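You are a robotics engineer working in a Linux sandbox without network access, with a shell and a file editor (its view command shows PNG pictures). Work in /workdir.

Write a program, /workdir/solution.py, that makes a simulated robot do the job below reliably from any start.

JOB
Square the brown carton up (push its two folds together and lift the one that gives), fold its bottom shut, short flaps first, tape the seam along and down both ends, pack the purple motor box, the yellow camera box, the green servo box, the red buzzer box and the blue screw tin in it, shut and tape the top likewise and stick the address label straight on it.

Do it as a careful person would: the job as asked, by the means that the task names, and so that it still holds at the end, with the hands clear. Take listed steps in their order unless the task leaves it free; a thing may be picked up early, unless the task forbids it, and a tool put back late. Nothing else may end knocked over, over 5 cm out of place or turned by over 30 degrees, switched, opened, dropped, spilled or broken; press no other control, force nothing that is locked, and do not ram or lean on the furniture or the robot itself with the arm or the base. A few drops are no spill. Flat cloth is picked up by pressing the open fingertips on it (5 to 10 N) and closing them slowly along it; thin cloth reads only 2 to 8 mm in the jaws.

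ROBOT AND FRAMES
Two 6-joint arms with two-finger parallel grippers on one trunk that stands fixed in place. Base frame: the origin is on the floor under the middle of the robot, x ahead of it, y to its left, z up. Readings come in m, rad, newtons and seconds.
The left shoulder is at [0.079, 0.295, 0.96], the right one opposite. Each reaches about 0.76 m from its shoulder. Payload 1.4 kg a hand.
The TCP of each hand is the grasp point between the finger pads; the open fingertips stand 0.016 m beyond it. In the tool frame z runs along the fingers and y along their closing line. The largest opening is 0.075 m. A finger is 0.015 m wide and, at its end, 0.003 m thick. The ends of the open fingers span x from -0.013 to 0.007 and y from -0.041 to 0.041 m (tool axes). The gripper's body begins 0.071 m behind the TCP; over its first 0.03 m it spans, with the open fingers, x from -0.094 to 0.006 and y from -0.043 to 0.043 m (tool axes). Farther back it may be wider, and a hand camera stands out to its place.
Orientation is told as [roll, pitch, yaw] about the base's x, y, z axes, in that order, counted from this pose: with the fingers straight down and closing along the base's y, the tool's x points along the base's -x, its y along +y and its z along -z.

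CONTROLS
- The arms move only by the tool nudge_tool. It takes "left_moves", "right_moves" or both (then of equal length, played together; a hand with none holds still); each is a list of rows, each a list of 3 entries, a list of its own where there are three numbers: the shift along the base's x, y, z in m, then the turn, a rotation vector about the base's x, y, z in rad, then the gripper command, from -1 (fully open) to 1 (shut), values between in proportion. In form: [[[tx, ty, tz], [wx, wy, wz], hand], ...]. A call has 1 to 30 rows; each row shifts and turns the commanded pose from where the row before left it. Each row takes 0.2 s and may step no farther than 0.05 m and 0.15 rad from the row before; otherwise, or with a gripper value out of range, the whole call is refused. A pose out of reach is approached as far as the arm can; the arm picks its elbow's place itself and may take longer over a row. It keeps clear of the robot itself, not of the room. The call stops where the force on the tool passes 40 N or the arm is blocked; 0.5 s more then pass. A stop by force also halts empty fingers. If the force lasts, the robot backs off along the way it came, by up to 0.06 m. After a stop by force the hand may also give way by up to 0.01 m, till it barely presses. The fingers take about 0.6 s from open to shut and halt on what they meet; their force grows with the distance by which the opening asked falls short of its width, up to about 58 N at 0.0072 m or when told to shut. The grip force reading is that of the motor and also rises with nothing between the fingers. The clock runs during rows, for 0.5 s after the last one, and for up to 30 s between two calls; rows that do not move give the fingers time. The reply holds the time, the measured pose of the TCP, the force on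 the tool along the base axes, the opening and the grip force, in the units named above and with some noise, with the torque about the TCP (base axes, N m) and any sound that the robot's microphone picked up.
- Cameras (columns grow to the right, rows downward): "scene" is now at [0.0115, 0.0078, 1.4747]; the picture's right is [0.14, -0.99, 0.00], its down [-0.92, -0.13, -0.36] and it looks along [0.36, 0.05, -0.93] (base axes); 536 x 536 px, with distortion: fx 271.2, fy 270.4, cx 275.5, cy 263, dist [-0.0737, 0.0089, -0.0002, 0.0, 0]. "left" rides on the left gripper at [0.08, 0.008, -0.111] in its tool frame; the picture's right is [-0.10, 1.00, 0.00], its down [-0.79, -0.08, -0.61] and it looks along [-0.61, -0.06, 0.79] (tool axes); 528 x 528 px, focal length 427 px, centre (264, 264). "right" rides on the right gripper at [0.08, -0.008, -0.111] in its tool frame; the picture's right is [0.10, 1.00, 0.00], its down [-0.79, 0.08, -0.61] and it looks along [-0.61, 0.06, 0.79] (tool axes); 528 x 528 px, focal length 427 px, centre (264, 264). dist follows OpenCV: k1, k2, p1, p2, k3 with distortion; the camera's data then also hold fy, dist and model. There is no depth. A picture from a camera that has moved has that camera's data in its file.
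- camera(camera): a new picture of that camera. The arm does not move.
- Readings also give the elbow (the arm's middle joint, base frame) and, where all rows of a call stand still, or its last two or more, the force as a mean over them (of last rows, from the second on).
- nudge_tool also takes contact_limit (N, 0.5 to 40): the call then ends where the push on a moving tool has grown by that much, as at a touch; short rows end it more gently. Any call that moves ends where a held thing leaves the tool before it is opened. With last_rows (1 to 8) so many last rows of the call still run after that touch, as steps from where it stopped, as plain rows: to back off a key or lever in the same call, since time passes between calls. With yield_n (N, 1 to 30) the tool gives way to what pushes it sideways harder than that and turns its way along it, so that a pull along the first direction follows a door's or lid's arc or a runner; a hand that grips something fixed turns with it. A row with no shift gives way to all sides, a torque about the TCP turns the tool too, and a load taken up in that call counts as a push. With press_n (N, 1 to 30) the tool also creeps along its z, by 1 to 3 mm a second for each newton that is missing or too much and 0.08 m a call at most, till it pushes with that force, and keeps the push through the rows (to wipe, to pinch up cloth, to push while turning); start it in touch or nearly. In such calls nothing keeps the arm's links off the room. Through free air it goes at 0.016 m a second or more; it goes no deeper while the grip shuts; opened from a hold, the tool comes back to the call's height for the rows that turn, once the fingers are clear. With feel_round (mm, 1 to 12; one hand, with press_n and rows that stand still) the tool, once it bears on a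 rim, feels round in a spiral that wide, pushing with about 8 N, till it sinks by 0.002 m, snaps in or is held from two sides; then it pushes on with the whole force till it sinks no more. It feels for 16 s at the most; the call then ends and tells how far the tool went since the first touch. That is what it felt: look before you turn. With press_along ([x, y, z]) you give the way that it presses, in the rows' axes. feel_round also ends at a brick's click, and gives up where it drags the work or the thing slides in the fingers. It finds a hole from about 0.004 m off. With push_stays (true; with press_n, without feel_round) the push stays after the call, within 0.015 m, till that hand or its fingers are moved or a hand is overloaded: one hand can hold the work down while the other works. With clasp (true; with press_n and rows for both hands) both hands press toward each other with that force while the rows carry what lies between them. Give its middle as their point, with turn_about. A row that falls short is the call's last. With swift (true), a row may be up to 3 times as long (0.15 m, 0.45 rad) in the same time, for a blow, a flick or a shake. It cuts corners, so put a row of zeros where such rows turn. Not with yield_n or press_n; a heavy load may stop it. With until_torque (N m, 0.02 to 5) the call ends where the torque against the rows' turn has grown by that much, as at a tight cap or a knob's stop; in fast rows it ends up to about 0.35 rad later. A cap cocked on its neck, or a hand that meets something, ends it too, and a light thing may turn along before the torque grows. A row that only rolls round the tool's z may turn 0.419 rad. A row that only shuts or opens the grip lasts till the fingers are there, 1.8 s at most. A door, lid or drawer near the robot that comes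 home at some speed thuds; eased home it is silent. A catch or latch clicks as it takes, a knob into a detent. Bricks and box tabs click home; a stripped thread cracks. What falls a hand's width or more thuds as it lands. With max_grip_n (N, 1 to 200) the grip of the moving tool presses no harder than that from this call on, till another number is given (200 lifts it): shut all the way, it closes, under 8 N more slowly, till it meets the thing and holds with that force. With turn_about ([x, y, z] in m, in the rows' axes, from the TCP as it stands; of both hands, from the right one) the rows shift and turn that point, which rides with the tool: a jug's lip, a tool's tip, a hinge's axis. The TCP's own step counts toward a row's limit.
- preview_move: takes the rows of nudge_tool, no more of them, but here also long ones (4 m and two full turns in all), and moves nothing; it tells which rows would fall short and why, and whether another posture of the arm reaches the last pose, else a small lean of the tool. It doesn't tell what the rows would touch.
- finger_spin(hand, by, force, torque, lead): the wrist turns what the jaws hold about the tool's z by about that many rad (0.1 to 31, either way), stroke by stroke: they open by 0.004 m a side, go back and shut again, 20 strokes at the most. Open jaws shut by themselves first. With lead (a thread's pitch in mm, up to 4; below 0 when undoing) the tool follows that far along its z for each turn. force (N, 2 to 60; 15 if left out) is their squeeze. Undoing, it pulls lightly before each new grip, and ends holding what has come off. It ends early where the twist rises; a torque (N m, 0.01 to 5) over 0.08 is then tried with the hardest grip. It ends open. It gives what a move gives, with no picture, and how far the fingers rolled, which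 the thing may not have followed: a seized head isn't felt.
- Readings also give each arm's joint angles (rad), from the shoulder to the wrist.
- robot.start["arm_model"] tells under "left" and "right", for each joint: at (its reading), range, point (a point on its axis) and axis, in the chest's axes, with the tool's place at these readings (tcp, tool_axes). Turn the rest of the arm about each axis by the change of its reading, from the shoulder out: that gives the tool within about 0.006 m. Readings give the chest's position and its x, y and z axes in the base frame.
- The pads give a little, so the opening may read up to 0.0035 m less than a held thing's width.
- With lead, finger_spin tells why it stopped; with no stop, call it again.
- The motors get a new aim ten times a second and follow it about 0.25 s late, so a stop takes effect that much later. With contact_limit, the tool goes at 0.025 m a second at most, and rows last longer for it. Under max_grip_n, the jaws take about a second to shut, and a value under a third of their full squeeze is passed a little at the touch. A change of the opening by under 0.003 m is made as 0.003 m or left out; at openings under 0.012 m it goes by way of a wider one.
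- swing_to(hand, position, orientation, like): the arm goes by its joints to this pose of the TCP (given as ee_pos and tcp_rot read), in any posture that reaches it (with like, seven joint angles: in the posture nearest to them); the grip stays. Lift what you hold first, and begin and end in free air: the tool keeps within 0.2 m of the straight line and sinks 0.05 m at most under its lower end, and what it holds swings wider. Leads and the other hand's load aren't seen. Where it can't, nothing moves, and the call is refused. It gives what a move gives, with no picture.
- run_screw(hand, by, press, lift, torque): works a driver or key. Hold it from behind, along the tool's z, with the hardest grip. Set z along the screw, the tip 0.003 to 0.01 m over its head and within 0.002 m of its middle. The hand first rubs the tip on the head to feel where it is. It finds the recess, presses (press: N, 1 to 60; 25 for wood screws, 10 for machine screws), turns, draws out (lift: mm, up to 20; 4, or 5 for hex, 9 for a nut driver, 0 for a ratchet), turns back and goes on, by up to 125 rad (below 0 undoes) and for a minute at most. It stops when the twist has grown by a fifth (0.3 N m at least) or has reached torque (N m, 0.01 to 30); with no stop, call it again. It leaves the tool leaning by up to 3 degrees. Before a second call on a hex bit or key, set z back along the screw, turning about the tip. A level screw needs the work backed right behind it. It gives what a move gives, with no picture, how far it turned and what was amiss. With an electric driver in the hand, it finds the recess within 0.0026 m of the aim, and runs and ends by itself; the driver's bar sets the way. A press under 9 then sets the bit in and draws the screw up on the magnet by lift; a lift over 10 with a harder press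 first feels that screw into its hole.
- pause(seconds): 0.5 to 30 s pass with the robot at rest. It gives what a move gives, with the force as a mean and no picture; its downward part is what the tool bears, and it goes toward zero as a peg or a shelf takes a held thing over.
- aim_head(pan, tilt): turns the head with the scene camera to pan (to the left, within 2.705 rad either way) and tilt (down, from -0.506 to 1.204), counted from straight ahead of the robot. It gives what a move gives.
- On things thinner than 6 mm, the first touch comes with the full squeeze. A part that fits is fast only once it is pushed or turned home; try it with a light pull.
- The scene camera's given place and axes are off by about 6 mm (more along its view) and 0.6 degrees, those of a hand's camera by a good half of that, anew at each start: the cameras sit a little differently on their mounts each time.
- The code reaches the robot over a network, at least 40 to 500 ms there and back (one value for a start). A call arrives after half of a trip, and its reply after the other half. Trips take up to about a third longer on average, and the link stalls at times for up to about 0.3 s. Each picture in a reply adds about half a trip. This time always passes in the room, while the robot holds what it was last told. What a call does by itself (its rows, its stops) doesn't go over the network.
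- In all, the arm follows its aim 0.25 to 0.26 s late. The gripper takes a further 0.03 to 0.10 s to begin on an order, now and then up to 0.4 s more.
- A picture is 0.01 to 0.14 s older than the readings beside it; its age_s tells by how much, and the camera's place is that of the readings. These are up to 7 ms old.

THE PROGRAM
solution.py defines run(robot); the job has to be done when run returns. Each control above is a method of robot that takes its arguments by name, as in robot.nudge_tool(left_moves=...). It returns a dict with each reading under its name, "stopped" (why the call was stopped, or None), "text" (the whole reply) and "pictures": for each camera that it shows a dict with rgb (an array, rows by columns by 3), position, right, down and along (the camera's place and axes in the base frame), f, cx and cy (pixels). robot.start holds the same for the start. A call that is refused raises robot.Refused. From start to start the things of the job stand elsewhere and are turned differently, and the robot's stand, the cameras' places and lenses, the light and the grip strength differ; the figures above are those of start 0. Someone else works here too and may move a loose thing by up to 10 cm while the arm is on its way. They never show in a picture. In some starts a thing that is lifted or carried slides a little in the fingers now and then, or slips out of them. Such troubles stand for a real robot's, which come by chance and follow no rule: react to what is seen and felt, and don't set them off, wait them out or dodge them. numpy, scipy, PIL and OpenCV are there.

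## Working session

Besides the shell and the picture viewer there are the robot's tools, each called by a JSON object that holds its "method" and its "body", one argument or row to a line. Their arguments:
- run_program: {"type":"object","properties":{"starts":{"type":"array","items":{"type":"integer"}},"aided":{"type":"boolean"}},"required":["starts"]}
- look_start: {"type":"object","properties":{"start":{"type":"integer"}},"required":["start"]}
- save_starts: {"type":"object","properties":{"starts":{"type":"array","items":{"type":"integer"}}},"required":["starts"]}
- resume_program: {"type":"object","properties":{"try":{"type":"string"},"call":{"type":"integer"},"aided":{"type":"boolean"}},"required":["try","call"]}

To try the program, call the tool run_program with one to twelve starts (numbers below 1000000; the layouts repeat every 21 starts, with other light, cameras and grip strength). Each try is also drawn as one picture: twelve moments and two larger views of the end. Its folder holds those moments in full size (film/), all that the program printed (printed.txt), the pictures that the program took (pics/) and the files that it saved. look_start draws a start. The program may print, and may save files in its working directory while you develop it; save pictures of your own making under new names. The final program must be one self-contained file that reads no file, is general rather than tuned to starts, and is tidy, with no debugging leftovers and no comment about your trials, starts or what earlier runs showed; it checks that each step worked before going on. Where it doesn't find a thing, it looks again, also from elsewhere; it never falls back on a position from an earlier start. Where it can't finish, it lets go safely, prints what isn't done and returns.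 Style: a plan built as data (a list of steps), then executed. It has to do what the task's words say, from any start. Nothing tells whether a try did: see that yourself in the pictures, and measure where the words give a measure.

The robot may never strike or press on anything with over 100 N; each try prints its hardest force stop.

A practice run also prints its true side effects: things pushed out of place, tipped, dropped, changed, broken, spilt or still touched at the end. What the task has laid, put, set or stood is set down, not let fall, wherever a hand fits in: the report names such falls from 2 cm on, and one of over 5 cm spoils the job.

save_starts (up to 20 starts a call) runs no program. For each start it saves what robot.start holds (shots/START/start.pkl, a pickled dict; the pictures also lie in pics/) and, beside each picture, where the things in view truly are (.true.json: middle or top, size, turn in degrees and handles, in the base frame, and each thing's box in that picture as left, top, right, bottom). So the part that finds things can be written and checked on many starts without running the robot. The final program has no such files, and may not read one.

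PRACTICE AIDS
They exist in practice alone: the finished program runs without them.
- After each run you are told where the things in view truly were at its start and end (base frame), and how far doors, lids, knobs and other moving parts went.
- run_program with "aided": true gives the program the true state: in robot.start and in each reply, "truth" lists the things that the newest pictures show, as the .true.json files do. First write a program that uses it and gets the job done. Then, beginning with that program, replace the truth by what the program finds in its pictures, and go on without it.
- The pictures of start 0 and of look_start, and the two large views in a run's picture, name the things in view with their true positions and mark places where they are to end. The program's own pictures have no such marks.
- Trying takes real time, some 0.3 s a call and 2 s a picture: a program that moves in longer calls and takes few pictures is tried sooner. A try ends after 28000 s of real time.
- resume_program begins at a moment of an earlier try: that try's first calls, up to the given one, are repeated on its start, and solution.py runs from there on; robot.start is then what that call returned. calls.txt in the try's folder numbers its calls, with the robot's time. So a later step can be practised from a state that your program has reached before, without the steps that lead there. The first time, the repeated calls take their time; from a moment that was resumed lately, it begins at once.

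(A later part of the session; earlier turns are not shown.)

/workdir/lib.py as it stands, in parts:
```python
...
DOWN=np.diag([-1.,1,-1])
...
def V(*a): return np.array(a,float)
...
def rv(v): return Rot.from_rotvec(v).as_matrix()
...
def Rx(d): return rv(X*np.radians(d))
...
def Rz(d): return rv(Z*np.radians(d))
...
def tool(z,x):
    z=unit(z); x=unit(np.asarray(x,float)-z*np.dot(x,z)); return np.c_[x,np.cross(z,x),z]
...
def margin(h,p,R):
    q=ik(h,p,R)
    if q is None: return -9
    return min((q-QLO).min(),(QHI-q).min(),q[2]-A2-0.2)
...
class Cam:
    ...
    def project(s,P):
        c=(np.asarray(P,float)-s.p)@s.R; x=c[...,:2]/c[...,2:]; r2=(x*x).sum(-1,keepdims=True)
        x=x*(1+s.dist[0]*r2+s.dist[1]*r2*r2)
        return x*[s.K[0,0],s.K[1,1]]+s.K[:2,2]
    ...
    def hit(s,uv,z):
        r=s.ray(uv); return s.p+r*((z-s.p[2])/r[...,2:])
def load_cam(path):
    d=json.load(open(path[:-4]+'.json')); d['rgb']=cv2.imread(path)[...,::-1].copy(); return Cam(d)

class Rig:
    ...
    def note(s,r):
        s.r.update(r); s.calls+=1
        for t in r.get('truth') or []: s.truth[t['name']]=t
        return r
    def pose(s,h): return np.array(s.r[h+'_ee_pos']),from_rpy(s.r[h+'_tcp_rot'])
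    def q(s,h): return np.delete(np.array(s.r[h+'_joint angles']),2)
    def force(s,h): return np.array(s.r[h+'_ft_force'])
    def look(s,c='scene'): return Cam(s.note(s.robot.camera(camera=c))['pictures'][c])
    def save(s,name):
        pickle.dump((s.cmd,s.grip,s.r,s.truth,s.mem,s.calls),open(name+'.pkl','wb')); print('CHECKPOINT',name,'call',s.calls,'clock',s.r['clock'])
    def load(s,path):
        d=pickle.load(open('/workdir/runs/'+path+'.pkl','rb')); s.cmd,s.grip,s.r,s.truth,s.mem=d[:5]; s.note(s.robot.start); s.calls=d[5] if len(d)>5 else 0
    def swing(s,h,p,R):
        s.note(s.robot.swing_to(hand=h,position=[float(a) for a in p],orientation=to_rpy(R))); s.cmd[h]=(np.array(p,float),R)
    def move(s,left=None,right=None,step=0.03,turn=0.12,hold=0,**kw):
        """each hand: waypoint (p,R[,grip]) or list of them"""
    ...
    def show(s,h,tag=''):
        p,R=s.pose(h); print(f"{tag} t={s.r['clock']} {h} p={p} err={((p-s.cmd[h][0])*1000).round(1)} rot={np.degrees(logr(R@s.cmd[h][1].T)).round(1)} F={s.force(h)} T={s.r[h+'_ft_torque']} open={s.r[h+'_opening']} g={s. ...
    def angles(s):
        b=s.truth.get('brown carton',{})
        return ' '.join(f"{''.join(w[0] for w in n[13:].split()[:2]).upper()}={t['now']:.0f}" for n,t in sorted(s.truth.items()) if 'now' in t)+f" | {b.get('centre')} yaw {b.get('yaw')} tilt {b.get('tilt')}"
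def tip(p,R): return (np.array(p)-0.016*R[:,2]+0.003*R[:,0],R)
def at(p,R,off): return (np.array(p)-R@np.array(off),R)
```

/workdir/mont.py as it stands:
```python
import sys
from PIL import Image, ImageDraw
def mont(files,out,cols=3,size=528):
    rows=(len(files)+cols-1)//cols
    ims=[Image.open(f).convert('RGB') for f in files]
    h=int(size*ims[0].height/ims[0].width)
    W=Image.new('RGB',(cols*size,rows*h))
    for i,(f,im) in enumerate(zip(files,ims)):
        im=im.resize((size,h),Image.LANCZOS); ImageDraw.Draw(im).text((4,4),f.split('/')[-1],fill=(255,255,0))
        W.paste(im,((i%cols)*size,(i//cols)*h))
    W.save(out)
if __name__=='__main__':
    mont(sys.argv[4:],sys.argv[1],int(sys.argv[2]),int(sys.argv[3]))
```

```bash
cd /workdir && python3 -c "
import json
for t in json.load(open('shots/4/pics/000_scene.true.json'))['things']: print(t)
"; ls runs/004_start0/pics runs/005_start20/pics runs/006_start8/pics runs/014_start4/pics | head -80
```

```text
{'name': 'brown carton', 'centre': [0.453, 0.122, 0.742], 'size': [0.22, 0.091, 0.004], 'yaw': -90.0, 'tilt': 0, 'foot_top_z': [0.74, 0.743]}
{'name': 'purple motor box', 'centre': [0.457, 0.342, 0.764], 'size': [0.045, 0.045, 0.048], 'yaw': 11.0, 'tilt': 0, 'foot_top_z': [0.74, 0.788], 'box': [198, 262, 216, 281]}
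{'name': 'brown carton inside', 'top': [0.414, 0.122, 0.818], 'size': [0.208, 0.138], 'yaw': -90.0}
{'name': 'yellow camera box', 'centre': [0.638, -0.199, 0.758], 'size': [0.042, 0.042, 0.036], 'yaw': -35.0, 'tilt': 0, 'foot_top_z': [0.74, 0.776], 'box': [360, 242, 378, 261]}
{'name': 'green servo box', 'centre': [0.503, -0.2, 0.757], 'size': [0.05, 0.03, 0.034], 'yaw': -158.0, 'tilt': 0, 'foot_top_z': [0.74, 0.774], 'box': [362, 274, 379, 294]}
{'name': 'red buzzer box', 'centre': [0.374, 0.324, 0.753], 'size': [0.052, 0.028, 0.026], 'yaw': 97.0, 'tilt': 0, 'foot_top_z': [0.74, 0.766], 'box': [195, 289, 215, 301]}
{'name': 'blue screw tin', 'centre': [0.631, -0.108, 0.756], 'size': [0.044, 0.044, 0.032], 'yaw': -2.0, 'tilt': 0, 'foot_top_z': [0.74, 0.772], 'box': [336, 243, 351, 257]}
{'name': 'address label', 'centre': [0.608, 0.371, 0.815], 'size': [0.076, 0.114, 0.0], 'yaw': -114.0, 'tilt': 0, 'foot_top_z': [0.814, 0.816]}
{'name': 'brown carton left bottom flap', 'centre': [0.373, 0.157, 0.748], 'handles': [[0.344, 0.133, 0.749]], 'moves': 'turns', 'axis': [0.0, -1.0, 0.03], 'pivot': [0.412, 0.157, 0.748], 'now': 0.0, 'shut_open': [90.0, 0.0], 'box': [230, 291, 280, 319]}
{'name': 'brown carton front bottom flap', 'centre': [0.37, 0.122, 0.742], 'handles': [[0.34, 0.157, 0.742]], 'moves': 'turns', 'axis': [0.0, 1.0, 0.0], 'pivot': [0.408, 0.122, 0.742], 'now': 0.0, 'shut_open': [90.0, 0.0], 'box': [230, 299, 298, 325]}
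{'name': 'brown carton left wall', 'centre': [0.453, 0.157, 0.748], 'moves': 'turns', 'axis': [-1.0, 0.0, 0.0], 'pivot': [0.454, 0.082, 0.749], 'now': 2.0, 'shut_open': [90.0, 0.0], 'box': [235, 270, 285, 296]}
{'name': 'brown carton left top flap', 'centre': [0.533, 0.158, 0.748], 'handles': [[0.563, 0.158, 0.748]], 'moves': 'turns', 'axis': [0.0, 1.0, -0.03], 'pivot': [0.495, 0.157, 0.748], 'now': 0.0, 'shut_open': [90.0, 0.0], 'box': [243, 253, 287, 274]}
{'name': 'red tape gun', 'centre': [0.534, -0.318, 0.769], 'size': [0.307, 0.125, 0.058], 'yaw': 3.0, 'tilt': 0, 'foot_top_z': [0.74, 0.798], 'handles': [[0.441, -0.339, 0.769]], 'box': [384, 240, 426, 326]}
{'name': 'brown carton front top flap', 'centre': [0.537, 0.122, 0.742], 'handles': [[0.567, 0.123, 0.742]], 'moves': 'turns', 'axis': [0.0, -1.0, 0.0], 'pivot': [0.499, 0.122, 0.742], 'now': 0.0, 'shut_open': [90.0, 0.0], 'box': [253, 253, 289, 274]}
{'name': 'brown carton back bottom flap', 'centre': [0.37, -0.028, 0.751], 'handles': [[0.341, -0.064, 0.751]], 'moves': 'turns', 'axis': [0.0, -1.0, 0.0], 'pivot': [0.408, -0.028, 0.751], 'now': 0.0, 'shut_open': [90.0, 0.0], 'box': [277, 298, 349, 331]}
{'name': 'brown carton back wall', 'centre': [0.454, -0.028, 0.751], 'moves': 'turns', 'axis': [-1.0, 0.0, 0.0], 'pivot': [0.455, -0.138, 0.749], 'now': 178.0, 'shut_open': [90.0, 0.0], 'box': [280, 273, 351, 309]}
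runs/004_start0/pics:
000_left.json
000_left.png
000_right.json
000_right.png
000_scene.json
000_scene.png
006_right.json
006_right.png
008_right.json
008_right.png

runs/005_start20/pics:
000_left.json
000_left.png
000_right.json
000_right.png
000_scene.json
000_scene.png
006_right.json
006_right.png
007_scene.json
007_scene.png
009_right.json
009_right.png
010_scene.json
010_scene.png
012_right.json
012_right.png
013_scene.json
013_scene.png
015_right.json
015_right.png
016_left.json
016_left.png
018_right.json
018_right.png
026_left.json
026_left.png
034_left.json
034_left.png
051_right.json
051_right.png
059_right.json
059_right.png

runs/006_start8/pics:
000_left.json
000_left.png
000_right.json
000_right.png
000_scene.json
000_scene.png
005_left.json
005_left.png
006_right.json
006_right.png
007_scene.json
007_scene.png
012_left.json
012_left.png
013_right.json
013_right.png
016_left.json
016_left.png
017_right.json
017_right.png
018_scene.json
018_scene.png
020_left.json
020_left.png
021_right.json
021_right.png
022_scene.json
022_scene.png
024_scene.json
024_scene.png
026_right.json
026_right.png
027_scene.json
```

{"method": "look_start", "body": {
  "start": 4
}}

```text
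clock: 0.0
left_ee_pos: [0.3225, 0.2305, 1.0093]
left_tcp_rot: [0.003, -0.007, -0.009]
left_ft_force: [-0.5, 0.4, 0.0]
left_ft_torque: [0.02, 0.0, 0.01]
left_opening: 0.075
left_grasp_force: 0.1
left_joint angles: [0.227, 0.162, 0.0, 1.532, 1.442, 1.576, 0.22]
left_elbow: [0.1211, 0.286, 1.2209]
right_ee_pos: [0.2896, -0.4142, 0.9718]
right_tcp_rot: [-0.005, 0.011, -0.009]
right_ft_force: [0.1, -0.7, -0.1]
right_ft_torque: [-0.01, 0.01, -0.01]
right_opening: 0.075
right_grasp_force: 0.1
right_joint angles: [-0.391, 0.101, 0.0, 1.754, 1.295, 1.58, -0.382]
right_elbow: [0.1032, -0.3181, 1.223]
chest position: [-0.0002, -0.0001, 0.96]
chest axes: [[1.0, 0.0, 0.0], [0.0, 1.0, 0.0], [0.0, 0.0, 1.0]]
head pan, tilt: [0.18, 0.953]
pictures: runs/015_start4/pics/000_scene.png, runs/015_start4/pics/000_right.png, runs/015_start4/pics/000_left.png
```

View /workdir/runs/015_start4/pics/000_scene.png

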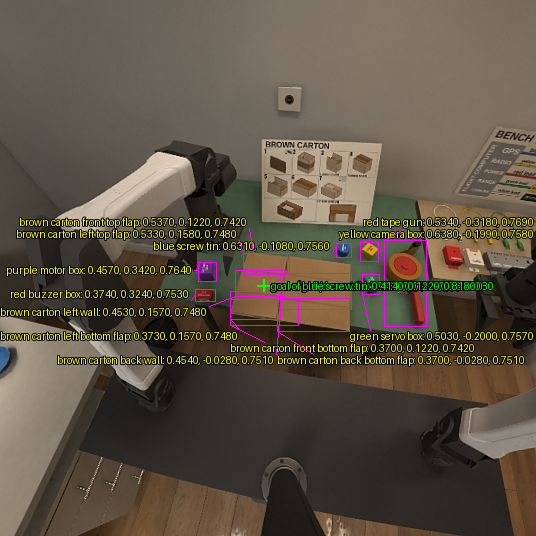

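```bash
cd /workdir && python3 mont.py v/a.png 2 528 runs/014_start4/pics/*_left.png runs/014_start4/pics/*_right.png && ls runs/014_start4/pics | grep -v scene; ls runs/005_start20/pics/*.png runs/006_start8/pics/*.png runs/007_start8/pics/*.png | tr '\n' ' '
```

```text
000_left.json
000_left.png
000_right.json
000_right.png
035_left.json
035_left.png
036_right.json
036_right.png
runs/005_start20/pics/000_left.png runs/005_start20/pics/000_right.png runs/005_start20/pics/000_scene.png runs/005_start20/pics/006_right.png runs/005_start20/pics/007_scene.png runs/005_start20/pics/009_right.png runs/005_start20/pics/010_scene.png runs/005_start20/pics/012_right.png runs/005_start20/pics/013_scene.png runs/005_start20/pics/015_right.png runs/005_start20/pics/016_left.png runs/005_start20/pics/018_right.png runs/005_start20/pics/026_left.png runs/005_start20/pics/034_left.png runs/005_start20/pics/051_right.png runs/005_start20/pics/059_right.png runs/006_start8/pics/000_left.png runs/006_start8/pics/000_right.png runs/006_start8/pics/000_scene.png runs/006_start8/pics/005_left.png runs/006_start8/pics/006_right.png runs/006_start8/pics/007_scene.png runs/006_start8/pics/012_left.png runs/006_start8/pics/013_right.png runs/006_start8/pics/016_left.png runs/006_start8/pics/017_right.png runs/006_start8/pics/018_scene.png runs/006_start8/pics/020_left.png runs/006_start8/pics/021_right.png runs/006_start8/pics/022_scene.png runs/006_start8/pics/024_scene.png runs/006_start8/pics/026_right.png runs/006_start8/pics/027_scene.png runs/006_start8/pics/029_scene.png runs/006_start8/pics/031_right.png runs/006_start8/pics/032_scene.png runs/006_start8/pics/034_scene.png runs/006_start8/pics/036_right.png runs/006_start8/pics/037_scene.png runs/006_start8/pics/039_scene.png runs/006_start8/pics/041_right.png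 runs/006_start8/pics/042_scene.png runs/006_start8/pics/044_scene.png runs/006_start8/pics/046_right.png runs/006_start8/pics/047_scene.png runs/006_start8/pics/049_scene.png runs/006_start8/pics/052_scene.png runs/007_start8/pics/000_left.png runs/007_start8/pics/000_right.png runs/007_start8/pics/000_scene.png runs/007_start8/pics/010_left.png runs/007_start8/pics/011_right.png runs/007_start8/pics/013_left.png runs/007_start8/pics/014_right.png runs/007_start8/pics/015_scene.png runs/007_start8/pics/017_left.png runs/007_start8/pics/018_right.png runs/007_start8/pics/019_scene.png runs/007_start8/pics/021_scene.png runs/007_start8/pics/023_right.png runs/007_start8/pics/024_scene.png runs/007_start8/pics/026_scene.png runs/007_start8/pics/028_right.png runs/007_start8/pics/029_scene.png runs/007_start8/pics/031_scene.png runs/007_start8/pics/033_right.png runs/007_start8/pics/034_scene.png runs/007_start8/pics/036_scene.png runs/007_start8/pics/038_right.png runs/007_start8/pics/039_scene.png runs/007_start8/pics/041_scene.png runs/007_start8/pics/044_scene.png 
```

```bash
cd /workdir && python3 mont.py v/b.png 4 380 runs/005_start20/pics/0{06,09,12,15,18,51,59}_right.png runs/005_start20/pics/0{16,26,34}_left.png runs/004_start0/pics/00{6,8}_right.png
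```

```text
(no output)
```

View /workdir/v/b.png

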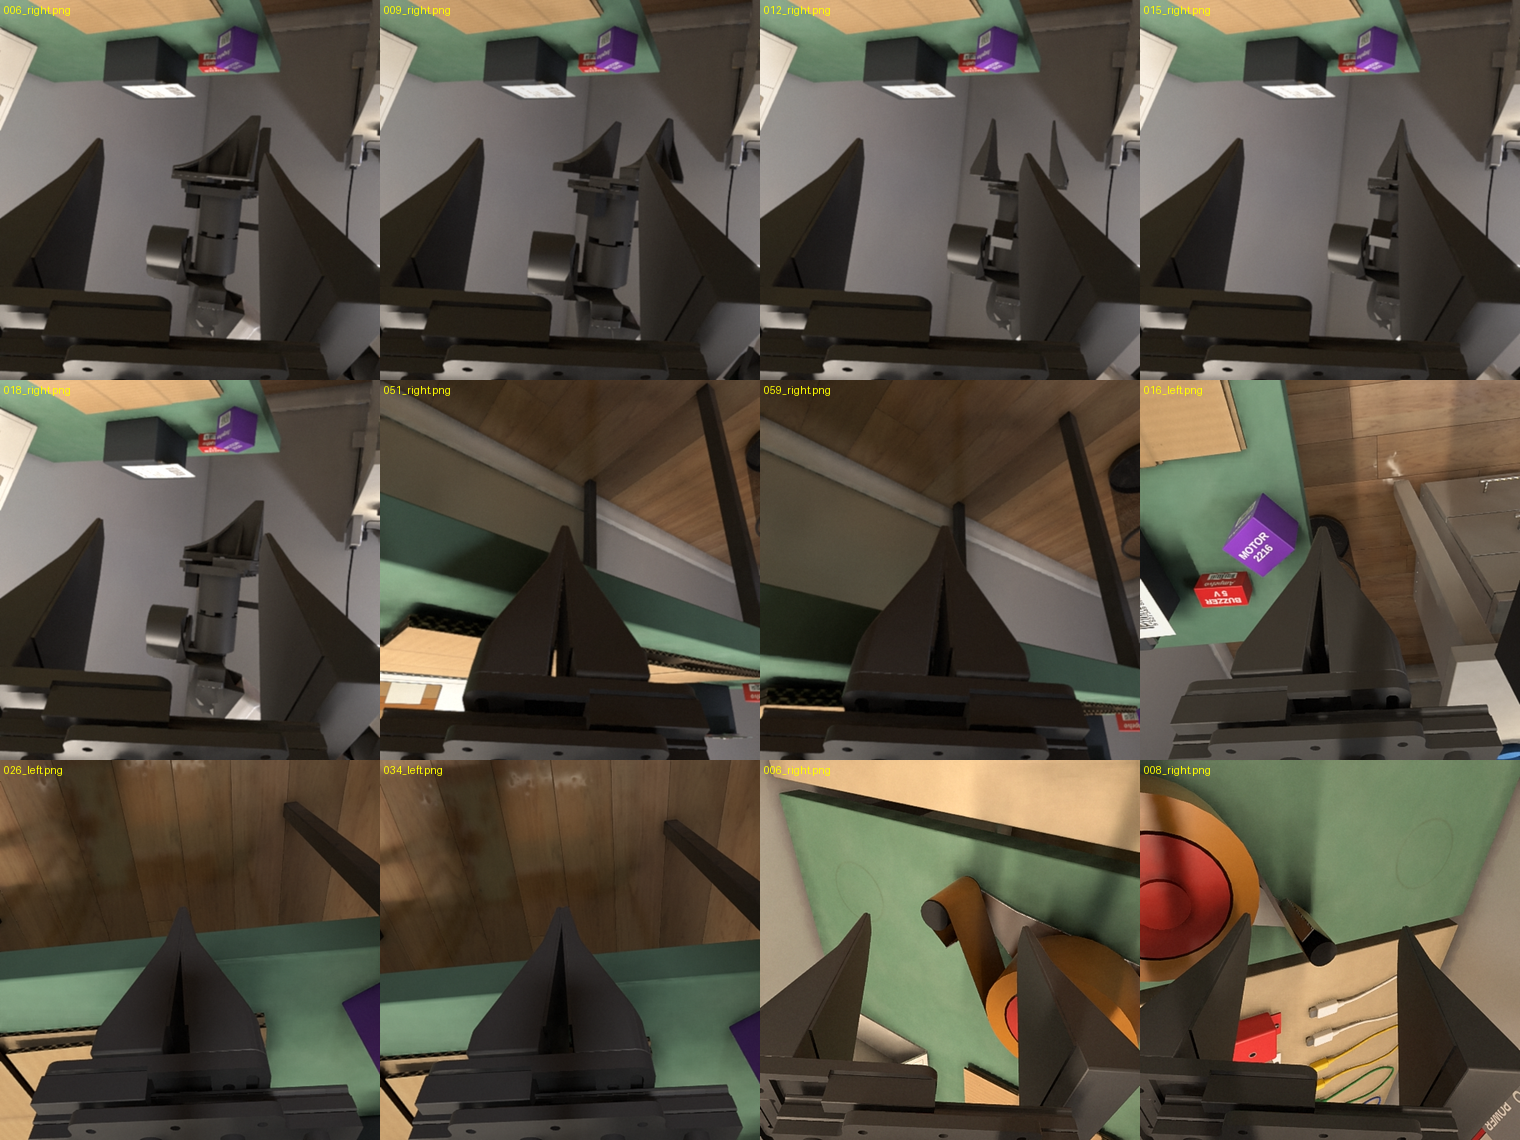

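View /workdir/v/a.png

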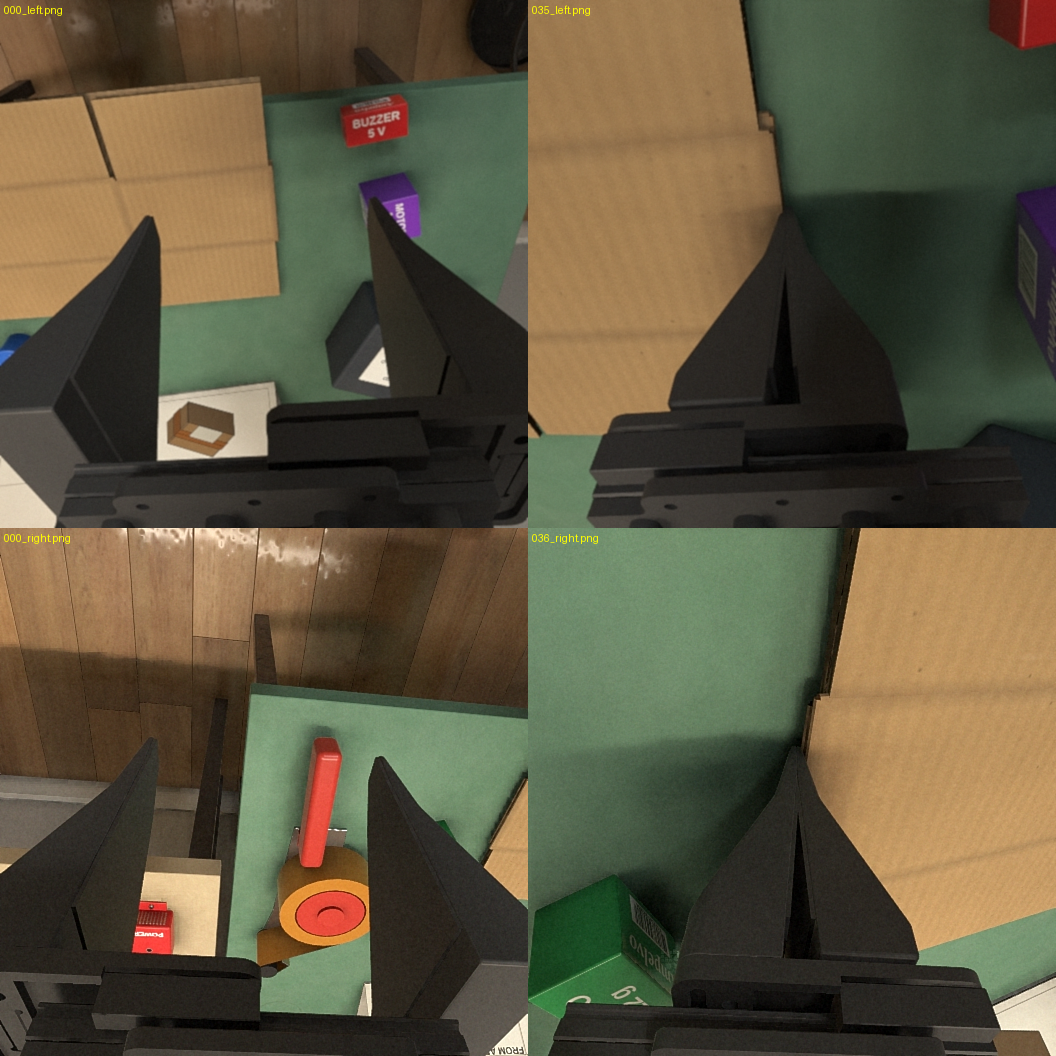

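```bash
cd /workdir && cat > cal0.py <<'EOF'
from lib import *
from scipy.optimize import least_squares
import itertools
def corners(t):
    c=np.array(t['centre']); s=np.array(t['size'])/2; R=Rz(t['yaw'])
    return np.array([c+R@(s*np.array(k)) for k in itertools.product([-1,1],repeat=3)])
def flapc(t,car):
    R=Rz(car['yaw']); n=t['name']; w=0.22 if ('front' in n or 'back' in n) else 0.15
    c=np.array(t['centre']); 
    if 'wall' in n: s=V(w/2,0.0455 if w>0.2 else 0.042,0.0015)
    else: s=V(w/2-0.004,0.0375,0.0015)
    return np.array([c+R@(s*np.array(k)) for k in itertools.product([-1,1],repeat=3)])
for st in range(21):
  for h in ['left','right','scene']:
    cam=load_cam(f'shots/{st}/pics/000_{h}.png'); T=json.load(open(f'shots/{st}/pics/000_{h}.true.json'))['things']
    allT=json.load(open(f'shots/{st}/pics/000_scene.true.json'))['things']
    car=[t for t in allT+T if t['name']=='brown carton']
    obs=[]
    for t in T:
        if 'box' not in t: continue
        b=np.array(t['box'],float)
        if 'box' in t['name'] or t['name']=='label feeder': obs.append((corners(t),b))
        elif car and 'flap' in t['name']: obs.append((flapc(t,car[0]),b))
    p0,R0=cam.p.copy(),cam.R.copy()
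    def res(x):
        cam.p=p0+x[:3]; cam.R=rv(x[3:])@R0; r=[]
        for P,b in obs:
            u=cam.project(P); e=np.r_[u.min(0),u.max(0)]-b
            r+=list(e[(b>1)&(b<525)])
        return np.r_[r,x[:3]/0.02,x[3:]/0.1]
    if len(obs)<4: continue
    f=least_squares(res,np.zeros(6),loss='soft_l1'); x=f.x
    if h!='scene':
        d=pickle.load(open(f'shots/{st}/start.pkl','rb')); p=np.array(d[h+'_ee_pos']); e=p0+x[:3]+rv(x[3:])@(p-p0)-p
    else: e=np.zeros(3)
    if h!='scene' or st<4: print(st,h,len(obs),'dp',(x[:3]*1000).round(0),'rot',np.degrees(x[3:]).round(1),'tcp',(e*1000).round(0),'rms',np.sqrt((f.fun[:-6]**2).mean()).round(1))
EOF
python3 cal0.py
```

```text
0 left 8 dp [ 3.  7. -0.] rot [-1.8  0.4 -2. ] tcp [ 2.  1. -1.] rms 10.8
0 scene 10 dp [  2. -18.   0.] rot [ 0.5 -0.1 -0.3] tcp [0. 0. 0.] rms 7.6
1 left 4 dp [  8. -17.  32.] rot [-1.   3.6  4. ] tcp [  1. -13.  27.] rms 25.8
1 scene 6 dp [-0. -4. -0.] rot [-0.5  0.1 -0.5] tcp [0. 0. 0.] rms 0.8
2 scene 5 dp [-5.  2. -7.] rot [-0.7 -0.3 -0.3] tcp [0. 0. 0.] rms 2.5
4 left 6 dp [ 5. -3.  6.] rot [0.4 1.7 1.5] tcp [2. 0. 4.] rms 4.8
6 left 8 dp [-17. -16. -15.] rot [ 1.5 -4.4  2.9] tcp [-8. -9. -8.] rms 16.9
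8 left 7 dp [1. 4. 1.] rot [ 1.   2.5 -0.4] tcp [-4.  6. -3.] rms 6.9
10 left 8 dp [-4. 10.  1.] rot [ 0.5 -0.3 -2.3] tcp [-4.  7.  1.] rms 6.8
10 right 8 dp [  2. -12.  -5.] rot [-1.9  0.7  2.6] tcp [  0. -12.  -6.] rms 25.5
11 left 8 dp [-14.   6. -16.] rot [ 0.4 -2.8 -1. ] tcp [ -8.   6. -12.] rms 24.4
11 right 7 dp [  2. -17.   5.] rot [-3.9  1.1  5.6] tcp [ -1. -16.   3.] rms 16.4
13 left 8 dp [ -5. -10.  -2.] rot [0.  0.1 1.5] tcp [-4. -8. -2.] rms 32.3
14 left 6 dp [-30. -13.  -8.] rot [ 2.7 -4.4 -0.1] tcp [-22.  -8.  -2.] rms 3.9
14 right 6 dp [ 3.  1. -5.] rot [-1.9 -0.6  0.3] tcp [ 5. -2. -4.] rms 22.3
15 left 8 dp [-11.  -6.  -1.] rot [-0.5 -3.1 -0.2] tcp [-5. -7.  4.] rms 11.5
15 right 8 dp [ -1. -24. -11.] rot [-1.5 -1.   5.6] tcp [ -0. -19.  -9.] rms 25.0
16 left 6 dp [  3.  12. -13.] rot [-3.6 -0.4  1.2] tcp [  4.   7. -12.] rms 30.1
16 right 4 dp [ 160. -219. -117.] rot [37.6 22.2 10.6] tcp [ 108. -136. -106.] rms 10.2
19 left 6 dp [ -3.   9. -10.] rot [-2.3 -0.5  3.7] tcp [-2. 10. -9.] rms 15.2
19 right 8 dp [-1.  0. -1.] rot [ 2.1  1.8 -2.6] tcp [-4.  0. -3.] rms 8.9
20 right 4 dp [ 209. -265.   -2.] rot [26.2 26.6 12. ] tcp [ 145. -201.   -6.] rms 12.4
```

```bash
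cd /workdir && cat > t1.py <<'EOF'
from lib import *
for p in (45,55,65,72):
  for sx in (1,-1):
    for yaw in (0,-15,-30):
      z=Rz(yaw)@V(np.sin(np.radians(p)),0,-np.cos(np.radians(p))); R=tool(z,Rz(yaw)@Y*sx)
      lo=R[:,1]*np.sign(-R[2,1])
      out=[]
      for x,y in((0.33,0.10),(0.27,0.10),(0.40,0.10),(0.33,0.0),(0.33,0.2)):
        P=V(x,y,0.746)-0.016*z-0.039*lo
        out.append(round(margin('left',P,R),2))
      print(p,sx,yaw,out)
EOF
python3 t1.py
```

```text
45 1 0 [np.float64(0.64), np.float64(0.55), np.float64(0.81), np.float64(0.85), np.float64(0.29)]
45 1 -15 [np.float64(0.48), np.float64(0.38), np.float64(0.67), np.float64(0.88), np.float64(0.17)]
45 1 -30 [np.float64(0.37), np.float64(0.24), np.float64(0.57), np.float64(0.73), np.float64(0.1)]
45 -1 0 [np.float64(-0.09), np.float64(-0.3), np.float64(0.06), np.float64(-0.33), np.float64(0.09)]
45 -1 -15 [np.float64(0.23), np.float64(0.08), np.float64(0.33), np.float64(0.01), np.float64(0.12)]
45 -1 -30 [np.float64(0.3), np.float64(0.1), np.float64(0.57), np.float64(0.29), np.float64(0.2)]
55 1 0 [np.float64(0.55), np.float64(0.5), np.float64(0.7), np.float64(0.68), np.float64(0.19)]
55 1 -15 [np.float64(0.38), np.float64(0.29), np.float64(0.55), np.float64(0.77), np.float64(0.06)]
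55 1 -30 [np.float64(0.25), np.float64(0.13), np.float64(0.44), np.float64(0.61), np.float64(-0.07)]
55 -1 0 [np.float64(-0.07), np.float64(-0.33), np.float64(0.09), np.float64(-0.31), np.float64(-0.03)]
55 -1 -15 [np.float64(0.17), np.float64(0.01), np.float64(0.35), np.float64(0.04), np.float64(-0.04)]
55 -1 -30 [np.float64(0.18), np.float64(-0.06), np.float64(0.44), np.float64(0.31), np.float64(0.1)]
65 1 0 [np.float64(0.5), np.float64(0.46), np.float64(0.56), np.float64(0.51), np.float64(0.0)]
65 1 -15 [np.float64(0.19), np.float64(0.25), np.float64(0.25), np.float64(0.65), np.float64(-0.49)]
65 1 -30 [np.float64(-0.15), np.float64(-0.22), np.float64(0.05), np.float64(0.32), np.float64(-0.78)]
65 -1 0 [np.float64(-0.01), np.float64(-0.33), np.float64(0.16), np.float64(-0.24), np.float64(-0.74)]
65 -1 -15 [np.float64(-0.28), np.float64(-0.49), np.float64(0.01), np.float64(0.11), np.float64(-0.73)]
65 -1 -30 [np.float64(-0.32), np.float64(-0.77), np.float64(0.05), np.float64(0.07), np.float64(-0.36)]
72 1 0 [np.float64(0.38), np.float64(0.33), np.float64(0.28), np.float64(0.4), np.float64(-0.35)]
72 1 -15 [np.float64(-0.13), np.float64(0.0), np.float64(-0.05), np.float64(0.37), np.float64(-0.86)]
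72 1 -30 [np.float64(-0.49), np.float64(-0.59), np.float64(-0.25), np.float64(0.03), np.float64(-1.13)]
72 -1 0 [np.float64(-0.25), np.float64(-0.29), np.float64(-0.13), np.float64(-0.14), np.float64(-1.08)]
72 -1 -15 [np.float64(-0.63), np.float64(-0.86), np.float64(-0.3), np.float64(-0.04), np.float64(-1.08)]
72 -1 -30 [np.float64(-0.67), np.float64(-1.12), np.float64(-0.26), np.float64(-0.24), np.float64(-0.73)]
```

```bash
cd /workdir && cat > solution.py <<'EOF'
import sys; sys.path.insert(0,'/workdir')
from lib import *
def run(robot):
    g=Rig(robot)
    g.note(robot.aim_head(pan=0,tilt=1.0))
    p=np.radians(60)
    RL=tool(V(np.sin(p),0,-np.cos(p)),Y)
    lo=np.sign(-RL[2,1])
    off=V(-0.003,lo*0.0405,0.016)
    RR=Rx(25)@DOWN
    R=V(0.43,-0.138-0.010,0.74)
    g.move(right=tip(R+Z*0.15,RR)+(1,))
    g.swing('left',*at(V(0.29,0.105,0.85),RL,off))
    g.move(left=at(V(0.315,0.105,0.76),RL,off),right=tip(R+Z*0.025,RR),hold=2)
    g.move(right=(g.cmd['right'][0]-Z*0.05,None),contact_limit=3); g.show('right','touch')
    want=V(0.325,0.105,0.7455)
    def tipnow():
        p,R=g.pose('left'); return p+R@off
    g.move(left=at(want,RL,off),hold=2,step=0.01)
    for i in range(3):
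        e=want-tipnow(); print('err',e*1000)
        if abs(e[2])<0.0007: break
        g.move(left=(g.cmd['left'][0]+e,None),hold=2)
    g.look('left'); g.look(); print(g.angles())
    g.save('a')
    for i in range(5):
        g.move(left=(g.cmd['left'][0]+X*0.005,None),hold=1)
        g.look(); print(tipnow(),g.force('left'),g.angles())
    g.look('left')
    g.save('b')
EOF
```

```text
(no output)
```

{"method": "run_program", "body": {
  "starts": [4],
  "aided": true
}}

```text
start 4: the program ran to its end; ended at 19 s after 22 calls; force stops 0; side effects: pc carton left bottom is still touched; picture: runs/016_start4/film.png
truly, at the start (base frame, m): brown carton middle [0.453, 0.122, 0.742], turned -90.0 degrees; purple motor box middle [0.457, 0.342, 0.764], turned 11.0 degrees; brown carton inside top [0.414, 0.122, 0.818], turned -90.0 degrees; yellow camera box middle [0.638, -0.199, 0.758], turned -35.0 degrees; green servo box middle [0.503, -0.2, 0.757], turned -158.0 degrees; red buzzer box middle [0.374, 0.324, 0.753], turned 97.0 degrees; blue screw tin middle [0.631, -0.108, 0.756], turned -2.0 degrees; address label middle [0.608, 0.371, 0.815], turned -114.0 degrees; brown carton left bottom flap middle [0.373, 0.157, 0.748], turned to 0.0 degrees (shut 90.0, open 0.0); brown carton front bottom flap middle [0.37, 0.122, 0.742], turned to 0.0 degrees (shut 90.0, open 0.0); brown carton left wall middle [0.453, 0.157, 0.748], turned to 2.0 degrees (shut 90.0, open 0.0); brown carton left top flap middle [0.533, 0.158, 0.748], turned to 0.0 degrees (shut 90.0, open 0.0); red tape gun middle [0.534, -0.318, 0.769], turned 3.0 degrees; brown carton front top flap middle [0.537, 0.122, 0.742], turned to 0.0 degrees (shut 90.0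, open 0.0); brown carton back bottom flap middle [0.37, -0.028, 0.751], turned to 0.0 degrees (shut 90.0, open 0.0); brown carton back wall middle [0.454, -0.028, 0.751], turned to 178.0 degrees (shut 90.0, open 0.0)
truly, at the end (base frame, m): brown carton middle [0.467, 0.117, 0.742], turned -93.0 degrees; purple motor box middle [0.457, 0.342, 0.764], turned 11.0 degrees; brown carton inside top [0.427, 0.119, 0.819], turned -93.0 degrees; yellow camera box middle [0.638, -0.199, 0.758], turned -35.0 degrees; green servo box middle [0.503, -0.2, 0.757], turned -158.0 degrees; blue screw tin middle [0.631, -0.108, 0.756], turned -2.0 degrees; address label middle [0.608, 0.371, 0.815], turned -114.0 degrees; brown carton front bottom flap middle [0.383, 0.121, 0.742], turned to -0.0 degrees (shut 90.0, open 0.0); brown carton left bottom flap middle [0.388, 0.156, 0.748], turned to 0.4 degrees (shut 90.0, open 0.0); brown carton right wall middle [0.458, -0.068, 0.744], turned to 2.0 degrees (shut 90.0, open 0.0); brown carton right bottom flap middle [0.378, -0.064, 0.744], turned to -0.0 degrees (shut 90.0, open 0.0); brown carton left wall middle [0.468, 0.152, 0.748], turned to 2.0 degrees (shut 90.0, open 0.0); brown carton back wall middle [0.46, -0.032, 0.751], turned to 178.0 degrees (shut 90.0, open 0.0); brown carton back bottom flap middle [0.376, -0.029, 0.751], turned to 0.0 degrees (shut 90.0, open 0.0); brown carton back top flap middle [0.544, -0.036, 0.751], turned to 0.0 degrees (shut 90.0, open 0.0); brown carton left top flap middle [0.548, 0.149, 0.748], turned to 0.0 degrees (shut 90.0, open 0.0)
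truly, parts that move: brown carton left bottom flap turns from 90 (shut) to 0 (open) degrees: 0 at the start, 0 to 0.4 on the way, 0.4 at the end; brown carton front bottom flap turns from 90 (shut) to 0 (open) degrees: 0 at the start, 0 to 0 on the way, -0 at the end; brown carton left wall turns from 90 (shut) to 0 (open) degrees: 2 at the start, 2 to 2 on the way, 2 at the end; brown carton left top flap turns from 90 (shut) to 0 (open) degrees: 0 at the start, 0 to 0 on the way, 0 at the end; brown carton front top flap turns from 90 (shut) to 0 (open) degrees: 0 at the start, 0 to 0 on the way, 0 at the end; brown carton back bottom flap turns from 90 (shut) to 0 (open) degrees: 0 at the start, 0 to 0 on the way, 0 at the end; brown carton back wall turns from 90 (shut) to 0 (open) degrees: 178 at the start, 178 to 178 on the way, 178 at the end; brown carton right wall turns from 90 (shut) to 0 (open) degrees: 2 at the start, 2 to 2 on the way, 2 at the end
  STOPPED stopped in row 2 (right hand): the force on the tool changed by as much as was asked; the comma
touch t=9.5 right p=[ 0.4255 -0.1541  0.7572] err=[0. 0. 0.] rot=[0. 0. 0.] F=[ 5.4 -0.4 -0.7] T=[0.02, 0.03, -0.01] open=0.0 g=37.9
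err [  7.4194  -5.7981 -11.0938]
err [  6.9194  -4.8981 -11.1938]
err [  6.8178  -4.8119 -11.1994]
BB=0 BT=0 BW=178 FB=0 FT=0 LB=0 LT=0 LW=2 RB=-0 RT=-0 RW=2 | [0.453, 0.122, 0.742] yaw -90.0 tilt 0
CHECKPOINT a call 11 clock 12.8
[0.3227 0.1104 0.7561] [-1.4  0.6  3. ] BB=0 BT=0 BW=178 FB=0 FT=0 LB=0 LT=0 LW=2 RB=-0 RT=-0 RW=2 | [0.453, 0.122, 0.742] yaw -90.0 tilt 0
[0.3274 0.1108 0.7559] [-1.3  0.   3.8] BB=0 BT=0 BW=178 FB=0 FT=0 LB=0 LT=0 LW=2 RB=-0 RT=-0 RW=2 | [0.453, 0.122, 0.742] yaw -90.0 tilt 0
[0.3326 0.1118 0.7556] [-2.9  1.8  4.1] BB=0 BT=0 BW=178 FB=-0 FT=0 LB=0 LT=0 LW=2 RB=-0 RT=-0 RW=2 | [0.456, 0.121, 0.742] yaw -90.0 tilt 0
[0.3379 0.1121 0.7567] [-2.9  1.   4.2] BB=0 BT=0 BW=178 FB=-0 FT=0 LB=0 LT=0 LW=2 RB=-0 RT=-0 RW=2 | [0.461, 0.12, 0.742] yaw -91.0 tilt 0
[0.343  0.1117 0.7569] [-2.   0.3  5.4] BB=0 BT=0 BW=178 FB=-0 FT=0 LB=0 LT=0 LW=2 RB=-0 RT=-0 RW=2 | [0.466, 0.117, 0.742] yaw -93.0 tilt 0
CHECKPOINT b call 22 clock 18.6
```

```bash
cd /workdir && cat runs/016_start4/calls.txt | cut -c1-260 | head -14; python3 mont.py v/a.png 2 528 runs/016_start4/pics/0{10,22}_left.png runs/016_start4/pics/0{11,21}_scene.png; python3 -c "
import pickle
d=pickle.load(open('runs/016_start4/a.pkl','rb')); print(d[0]['left']); print({k:v for k,v in d[2].items() if k.startswith('left')})"
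```

```text
1 1.2 s aim_head
2 4.1 s nudge_tool
3 5.5 s swing_to
4 7.5 s nudge_tool
5 9.5 s nudge_tool
6 10.5 s nudge_tool
7 11.3 s nudge_tool
8 12.1 s nudge_tool
9 12.8 s nudge_tool
10 12.9 s camera
11 13.0 s camera
12 14.1 s nudge_tool
13 14.2 s camera
14 15.2 s nudge_tool
(array([0.35255021, 0.09249193, 0.75508709]), array([[ 0.       ,  0.5      ,  0.8660254],
       [ 1.       ,  0.       ,  0.       ],
       [ 0.       ,  0.8660254, -0.5      ]]))
{'left_ee_pos': [0.3244, 0.1127, 0.7998], 'left_tcp_rot': [1.05, 0.003, -1.552], 'left_ft_force': [-2.3, 0.4, 2.7], 'left_ft_torque': [0.03, -0.01, 0.04], 'left_opening': 0.075, 'left_grasp_force': 0.1, 'left_joint angles': [1.094, 0.546, 0.0, 2.588, -0.649, 2.466, -0.782], 'left_elbow': [0.132, 0.16, 1.1852], 'left_mean force': [-1.91, 0.8, 2.28], "left joints allow a turn about the tool's z of": [0.0, -2.967], 'left hand out of reach, approached as far as the arm can': "row 1 (row 1: the arm would meet the robot's body; short by 0.014 m and 0.0 rad)"}Traceback (most recent call last):
  File "/workdir/mont.py", line 13, in <module>
    mont(sys.argv[4:],sys.argv[1],int(sys.argv[2]),int(sys.argv[3]))
    ~~~~^^^^^^^^^^^^^^^^^^^^^^^^^^^^^^^^^^^^^^^^^^^^^^^^^^^^^^^^^^^^
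  File "/workdir/mont.py", line 5, in mont
    ims=[Image.open(f).convert('RGB') for f in files]
         ~~~~~~~~~~^^^
    fp = builtins.open(filename, "rb")
FileNotFoundError: [Errno 2] No such file or directory: 'runs/016_start4/pics/010_left.png'
```

View /workdir/v/a.png

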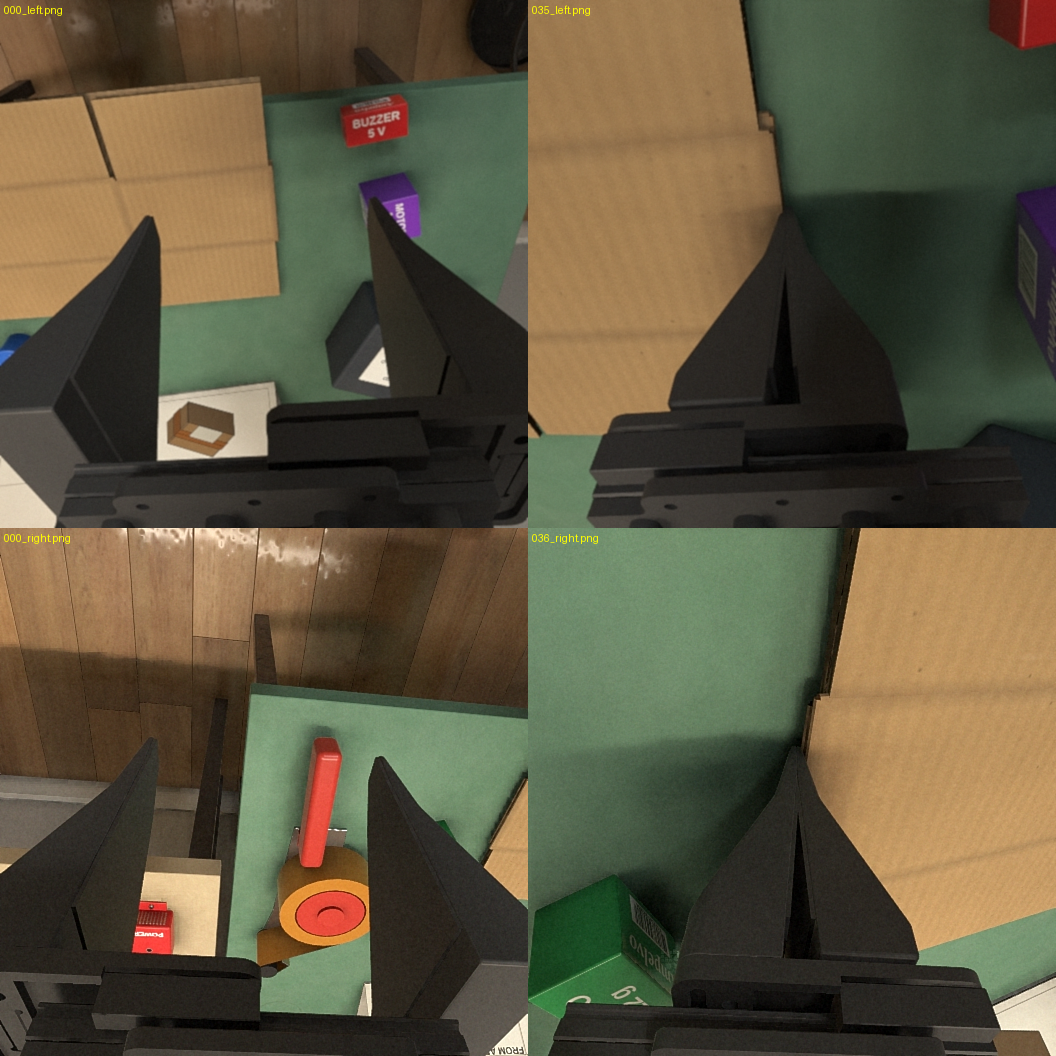

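```bash
cd /workdir && ls runs/016_start4/pics/*.png | tr '\n' ' '; python3 mont.py v/a.png 2 528 $(ls runs/016_start4/pics/*_left.png | tail -2) $(ls runs/016_start4/pics/*_scene.png | sed -n '2p;$p')
```

```text
runs/016_start4/pics/000_left.png runs/016_start4/pics/000_right.png runs/016_start4/pics/000_scene.png runs/016_start4/pics/012_left.png runs/016_start4/pics/013_scene.png runs/016_start4/pics/015_scene.png runs/016_start4/pics/017_scene.png runs/016_start4/pics/019_scene.png runs/016_start4/pics/021_scene.png runs/016_start4/pics/023_scene.png runs/016_start4/pics/024_left.png 
```

View /workdir/v/a.png

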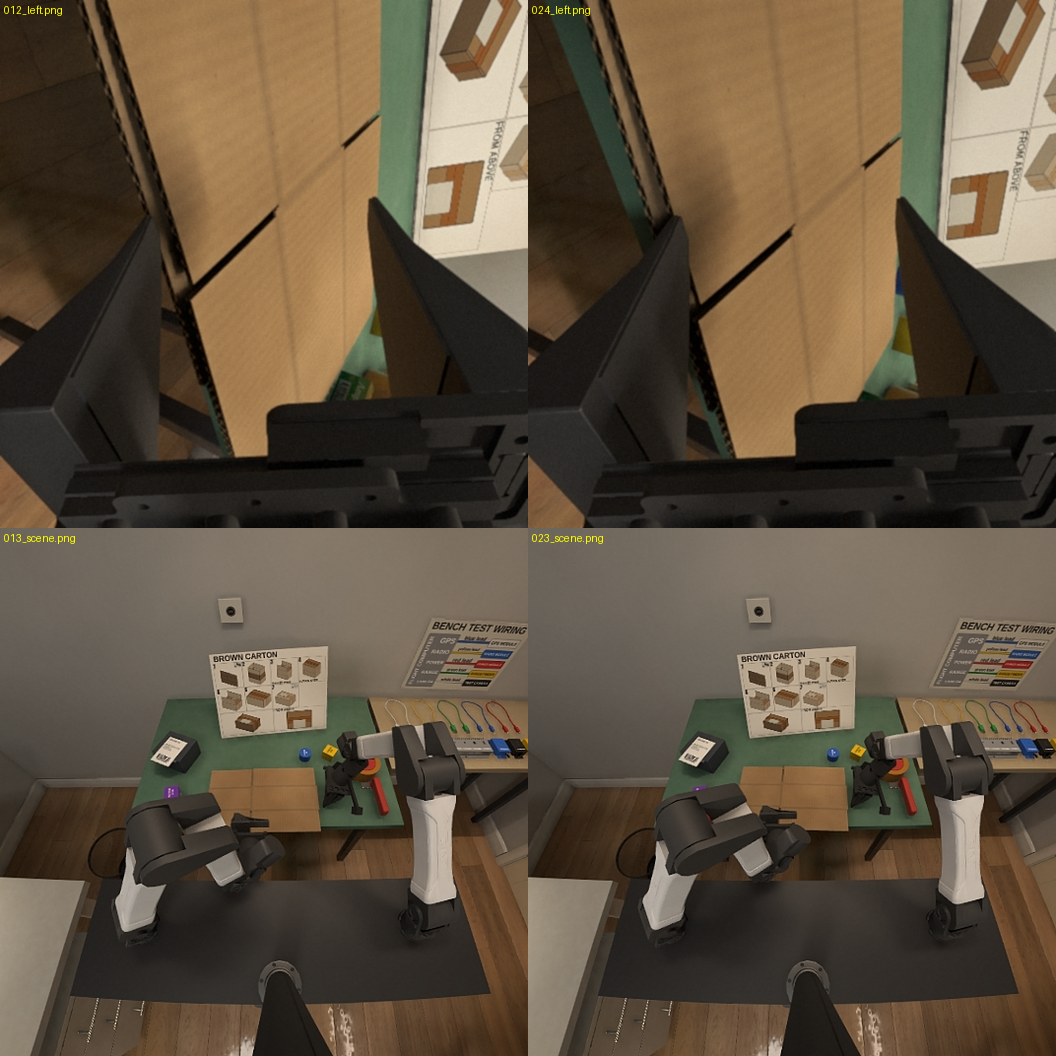

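```bash
cd /workdir && python3 - <<'EOF'
from lib import *
c=load_cam('runs/016_start4/pics/013_scene.png')
for z in (0.893,): print([c.hit(V(u,v)*536/528,z).round(3) for u,v in ((100,352),(250,352),(450,352),(70,465),(490,465))])
EOF
python3 - <<'EOF'
import re
s=open('/workdir/lib.py').read()
s=s.replace("""        s.r.update(r); s.calls+=1
""","""        s.r.update(r); s.calls+=1
        for k in r:
            if 'out of reach' in k: print('  SHORT',k[:10],str(r[k])[:110])
""")
open('/workdir/lib.py','w').write(s)
EOF
cat > solution.py <<'EOF'
import sys; sys.path.insert(0,'/workdir')
from lib import *
def run(robot):
    g=Rig(robot)
    g.note(robot.aim_head(pan=0,tilt=1.0))
    p=np.radians(48)
    RL=tool(V(np.sin(p),0,-np.cos(p)),Y)
    lo=np.sign(-RL[2,1])
    off=V(-0.003,lo*0.0405,0.016)
    RR=Rx(25)@DOWN
    R=V(0.43,-0.138-0.012,0.74)
    def tipnow():
        p,R=g.pose('left'); return p+R@off
    g.move(right=tip(R+Z*0.15,RR)+(1,))
    g.swing('left',*at(V(0.35,0.105,0.85),RL,off))
    g.move(left=at(V(0.352,0.105,0.78),RL,off),right=tip(R+Z*0.025,RR),hold=2)
    g.move(right=(g.cmd['right'][0]-Z*0.05,None),contact_limit=3); g.show('right','touch')
    g.move(left=(g.cmd['left'][0]-Z*0.05,None),contact_limit=3); g.show('left','touch')
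    t0=tipnow(); print(t0); g.look('left'); print(g.angles())
    g.move(left=[(g.cmd['left'][0]+Z*0.012,None),(g.cmd['left'][0]+V(-0.033,0,0.012),None)],step=0.01)
    want=t0+V(-0.033,0,-0.001)
    g.move(left=at(want,RL,off),hold=2,step=0.01)
    for i in range(3):
        e=want-tipnow(); print('err',e*1000)
        if abs(e[2])<0.0007: break
        g.move(left=(g.cmd['left'][0]+e*Z,None),hold=2)
    g.look('left'); g.look(); print(g.angles())
    g.save('a')
    for i in range(5):
        g.move(left=(g.cmd['left'][0]+X*0.005,None),hold=1)
        g.look(); print(tipnow(),g.force('left'),g.angles())
    g.look('left')
    g.save('b')
EOF
```

```text
[array([0.154, 0.395, 0.893]), array([0.162, 0.048, 0.893]), array([ 0.155, -0.412,  0.893]), array([-0.063,  0.387,  0.893]), array([-0.064, -0.423,  0.893])]
```

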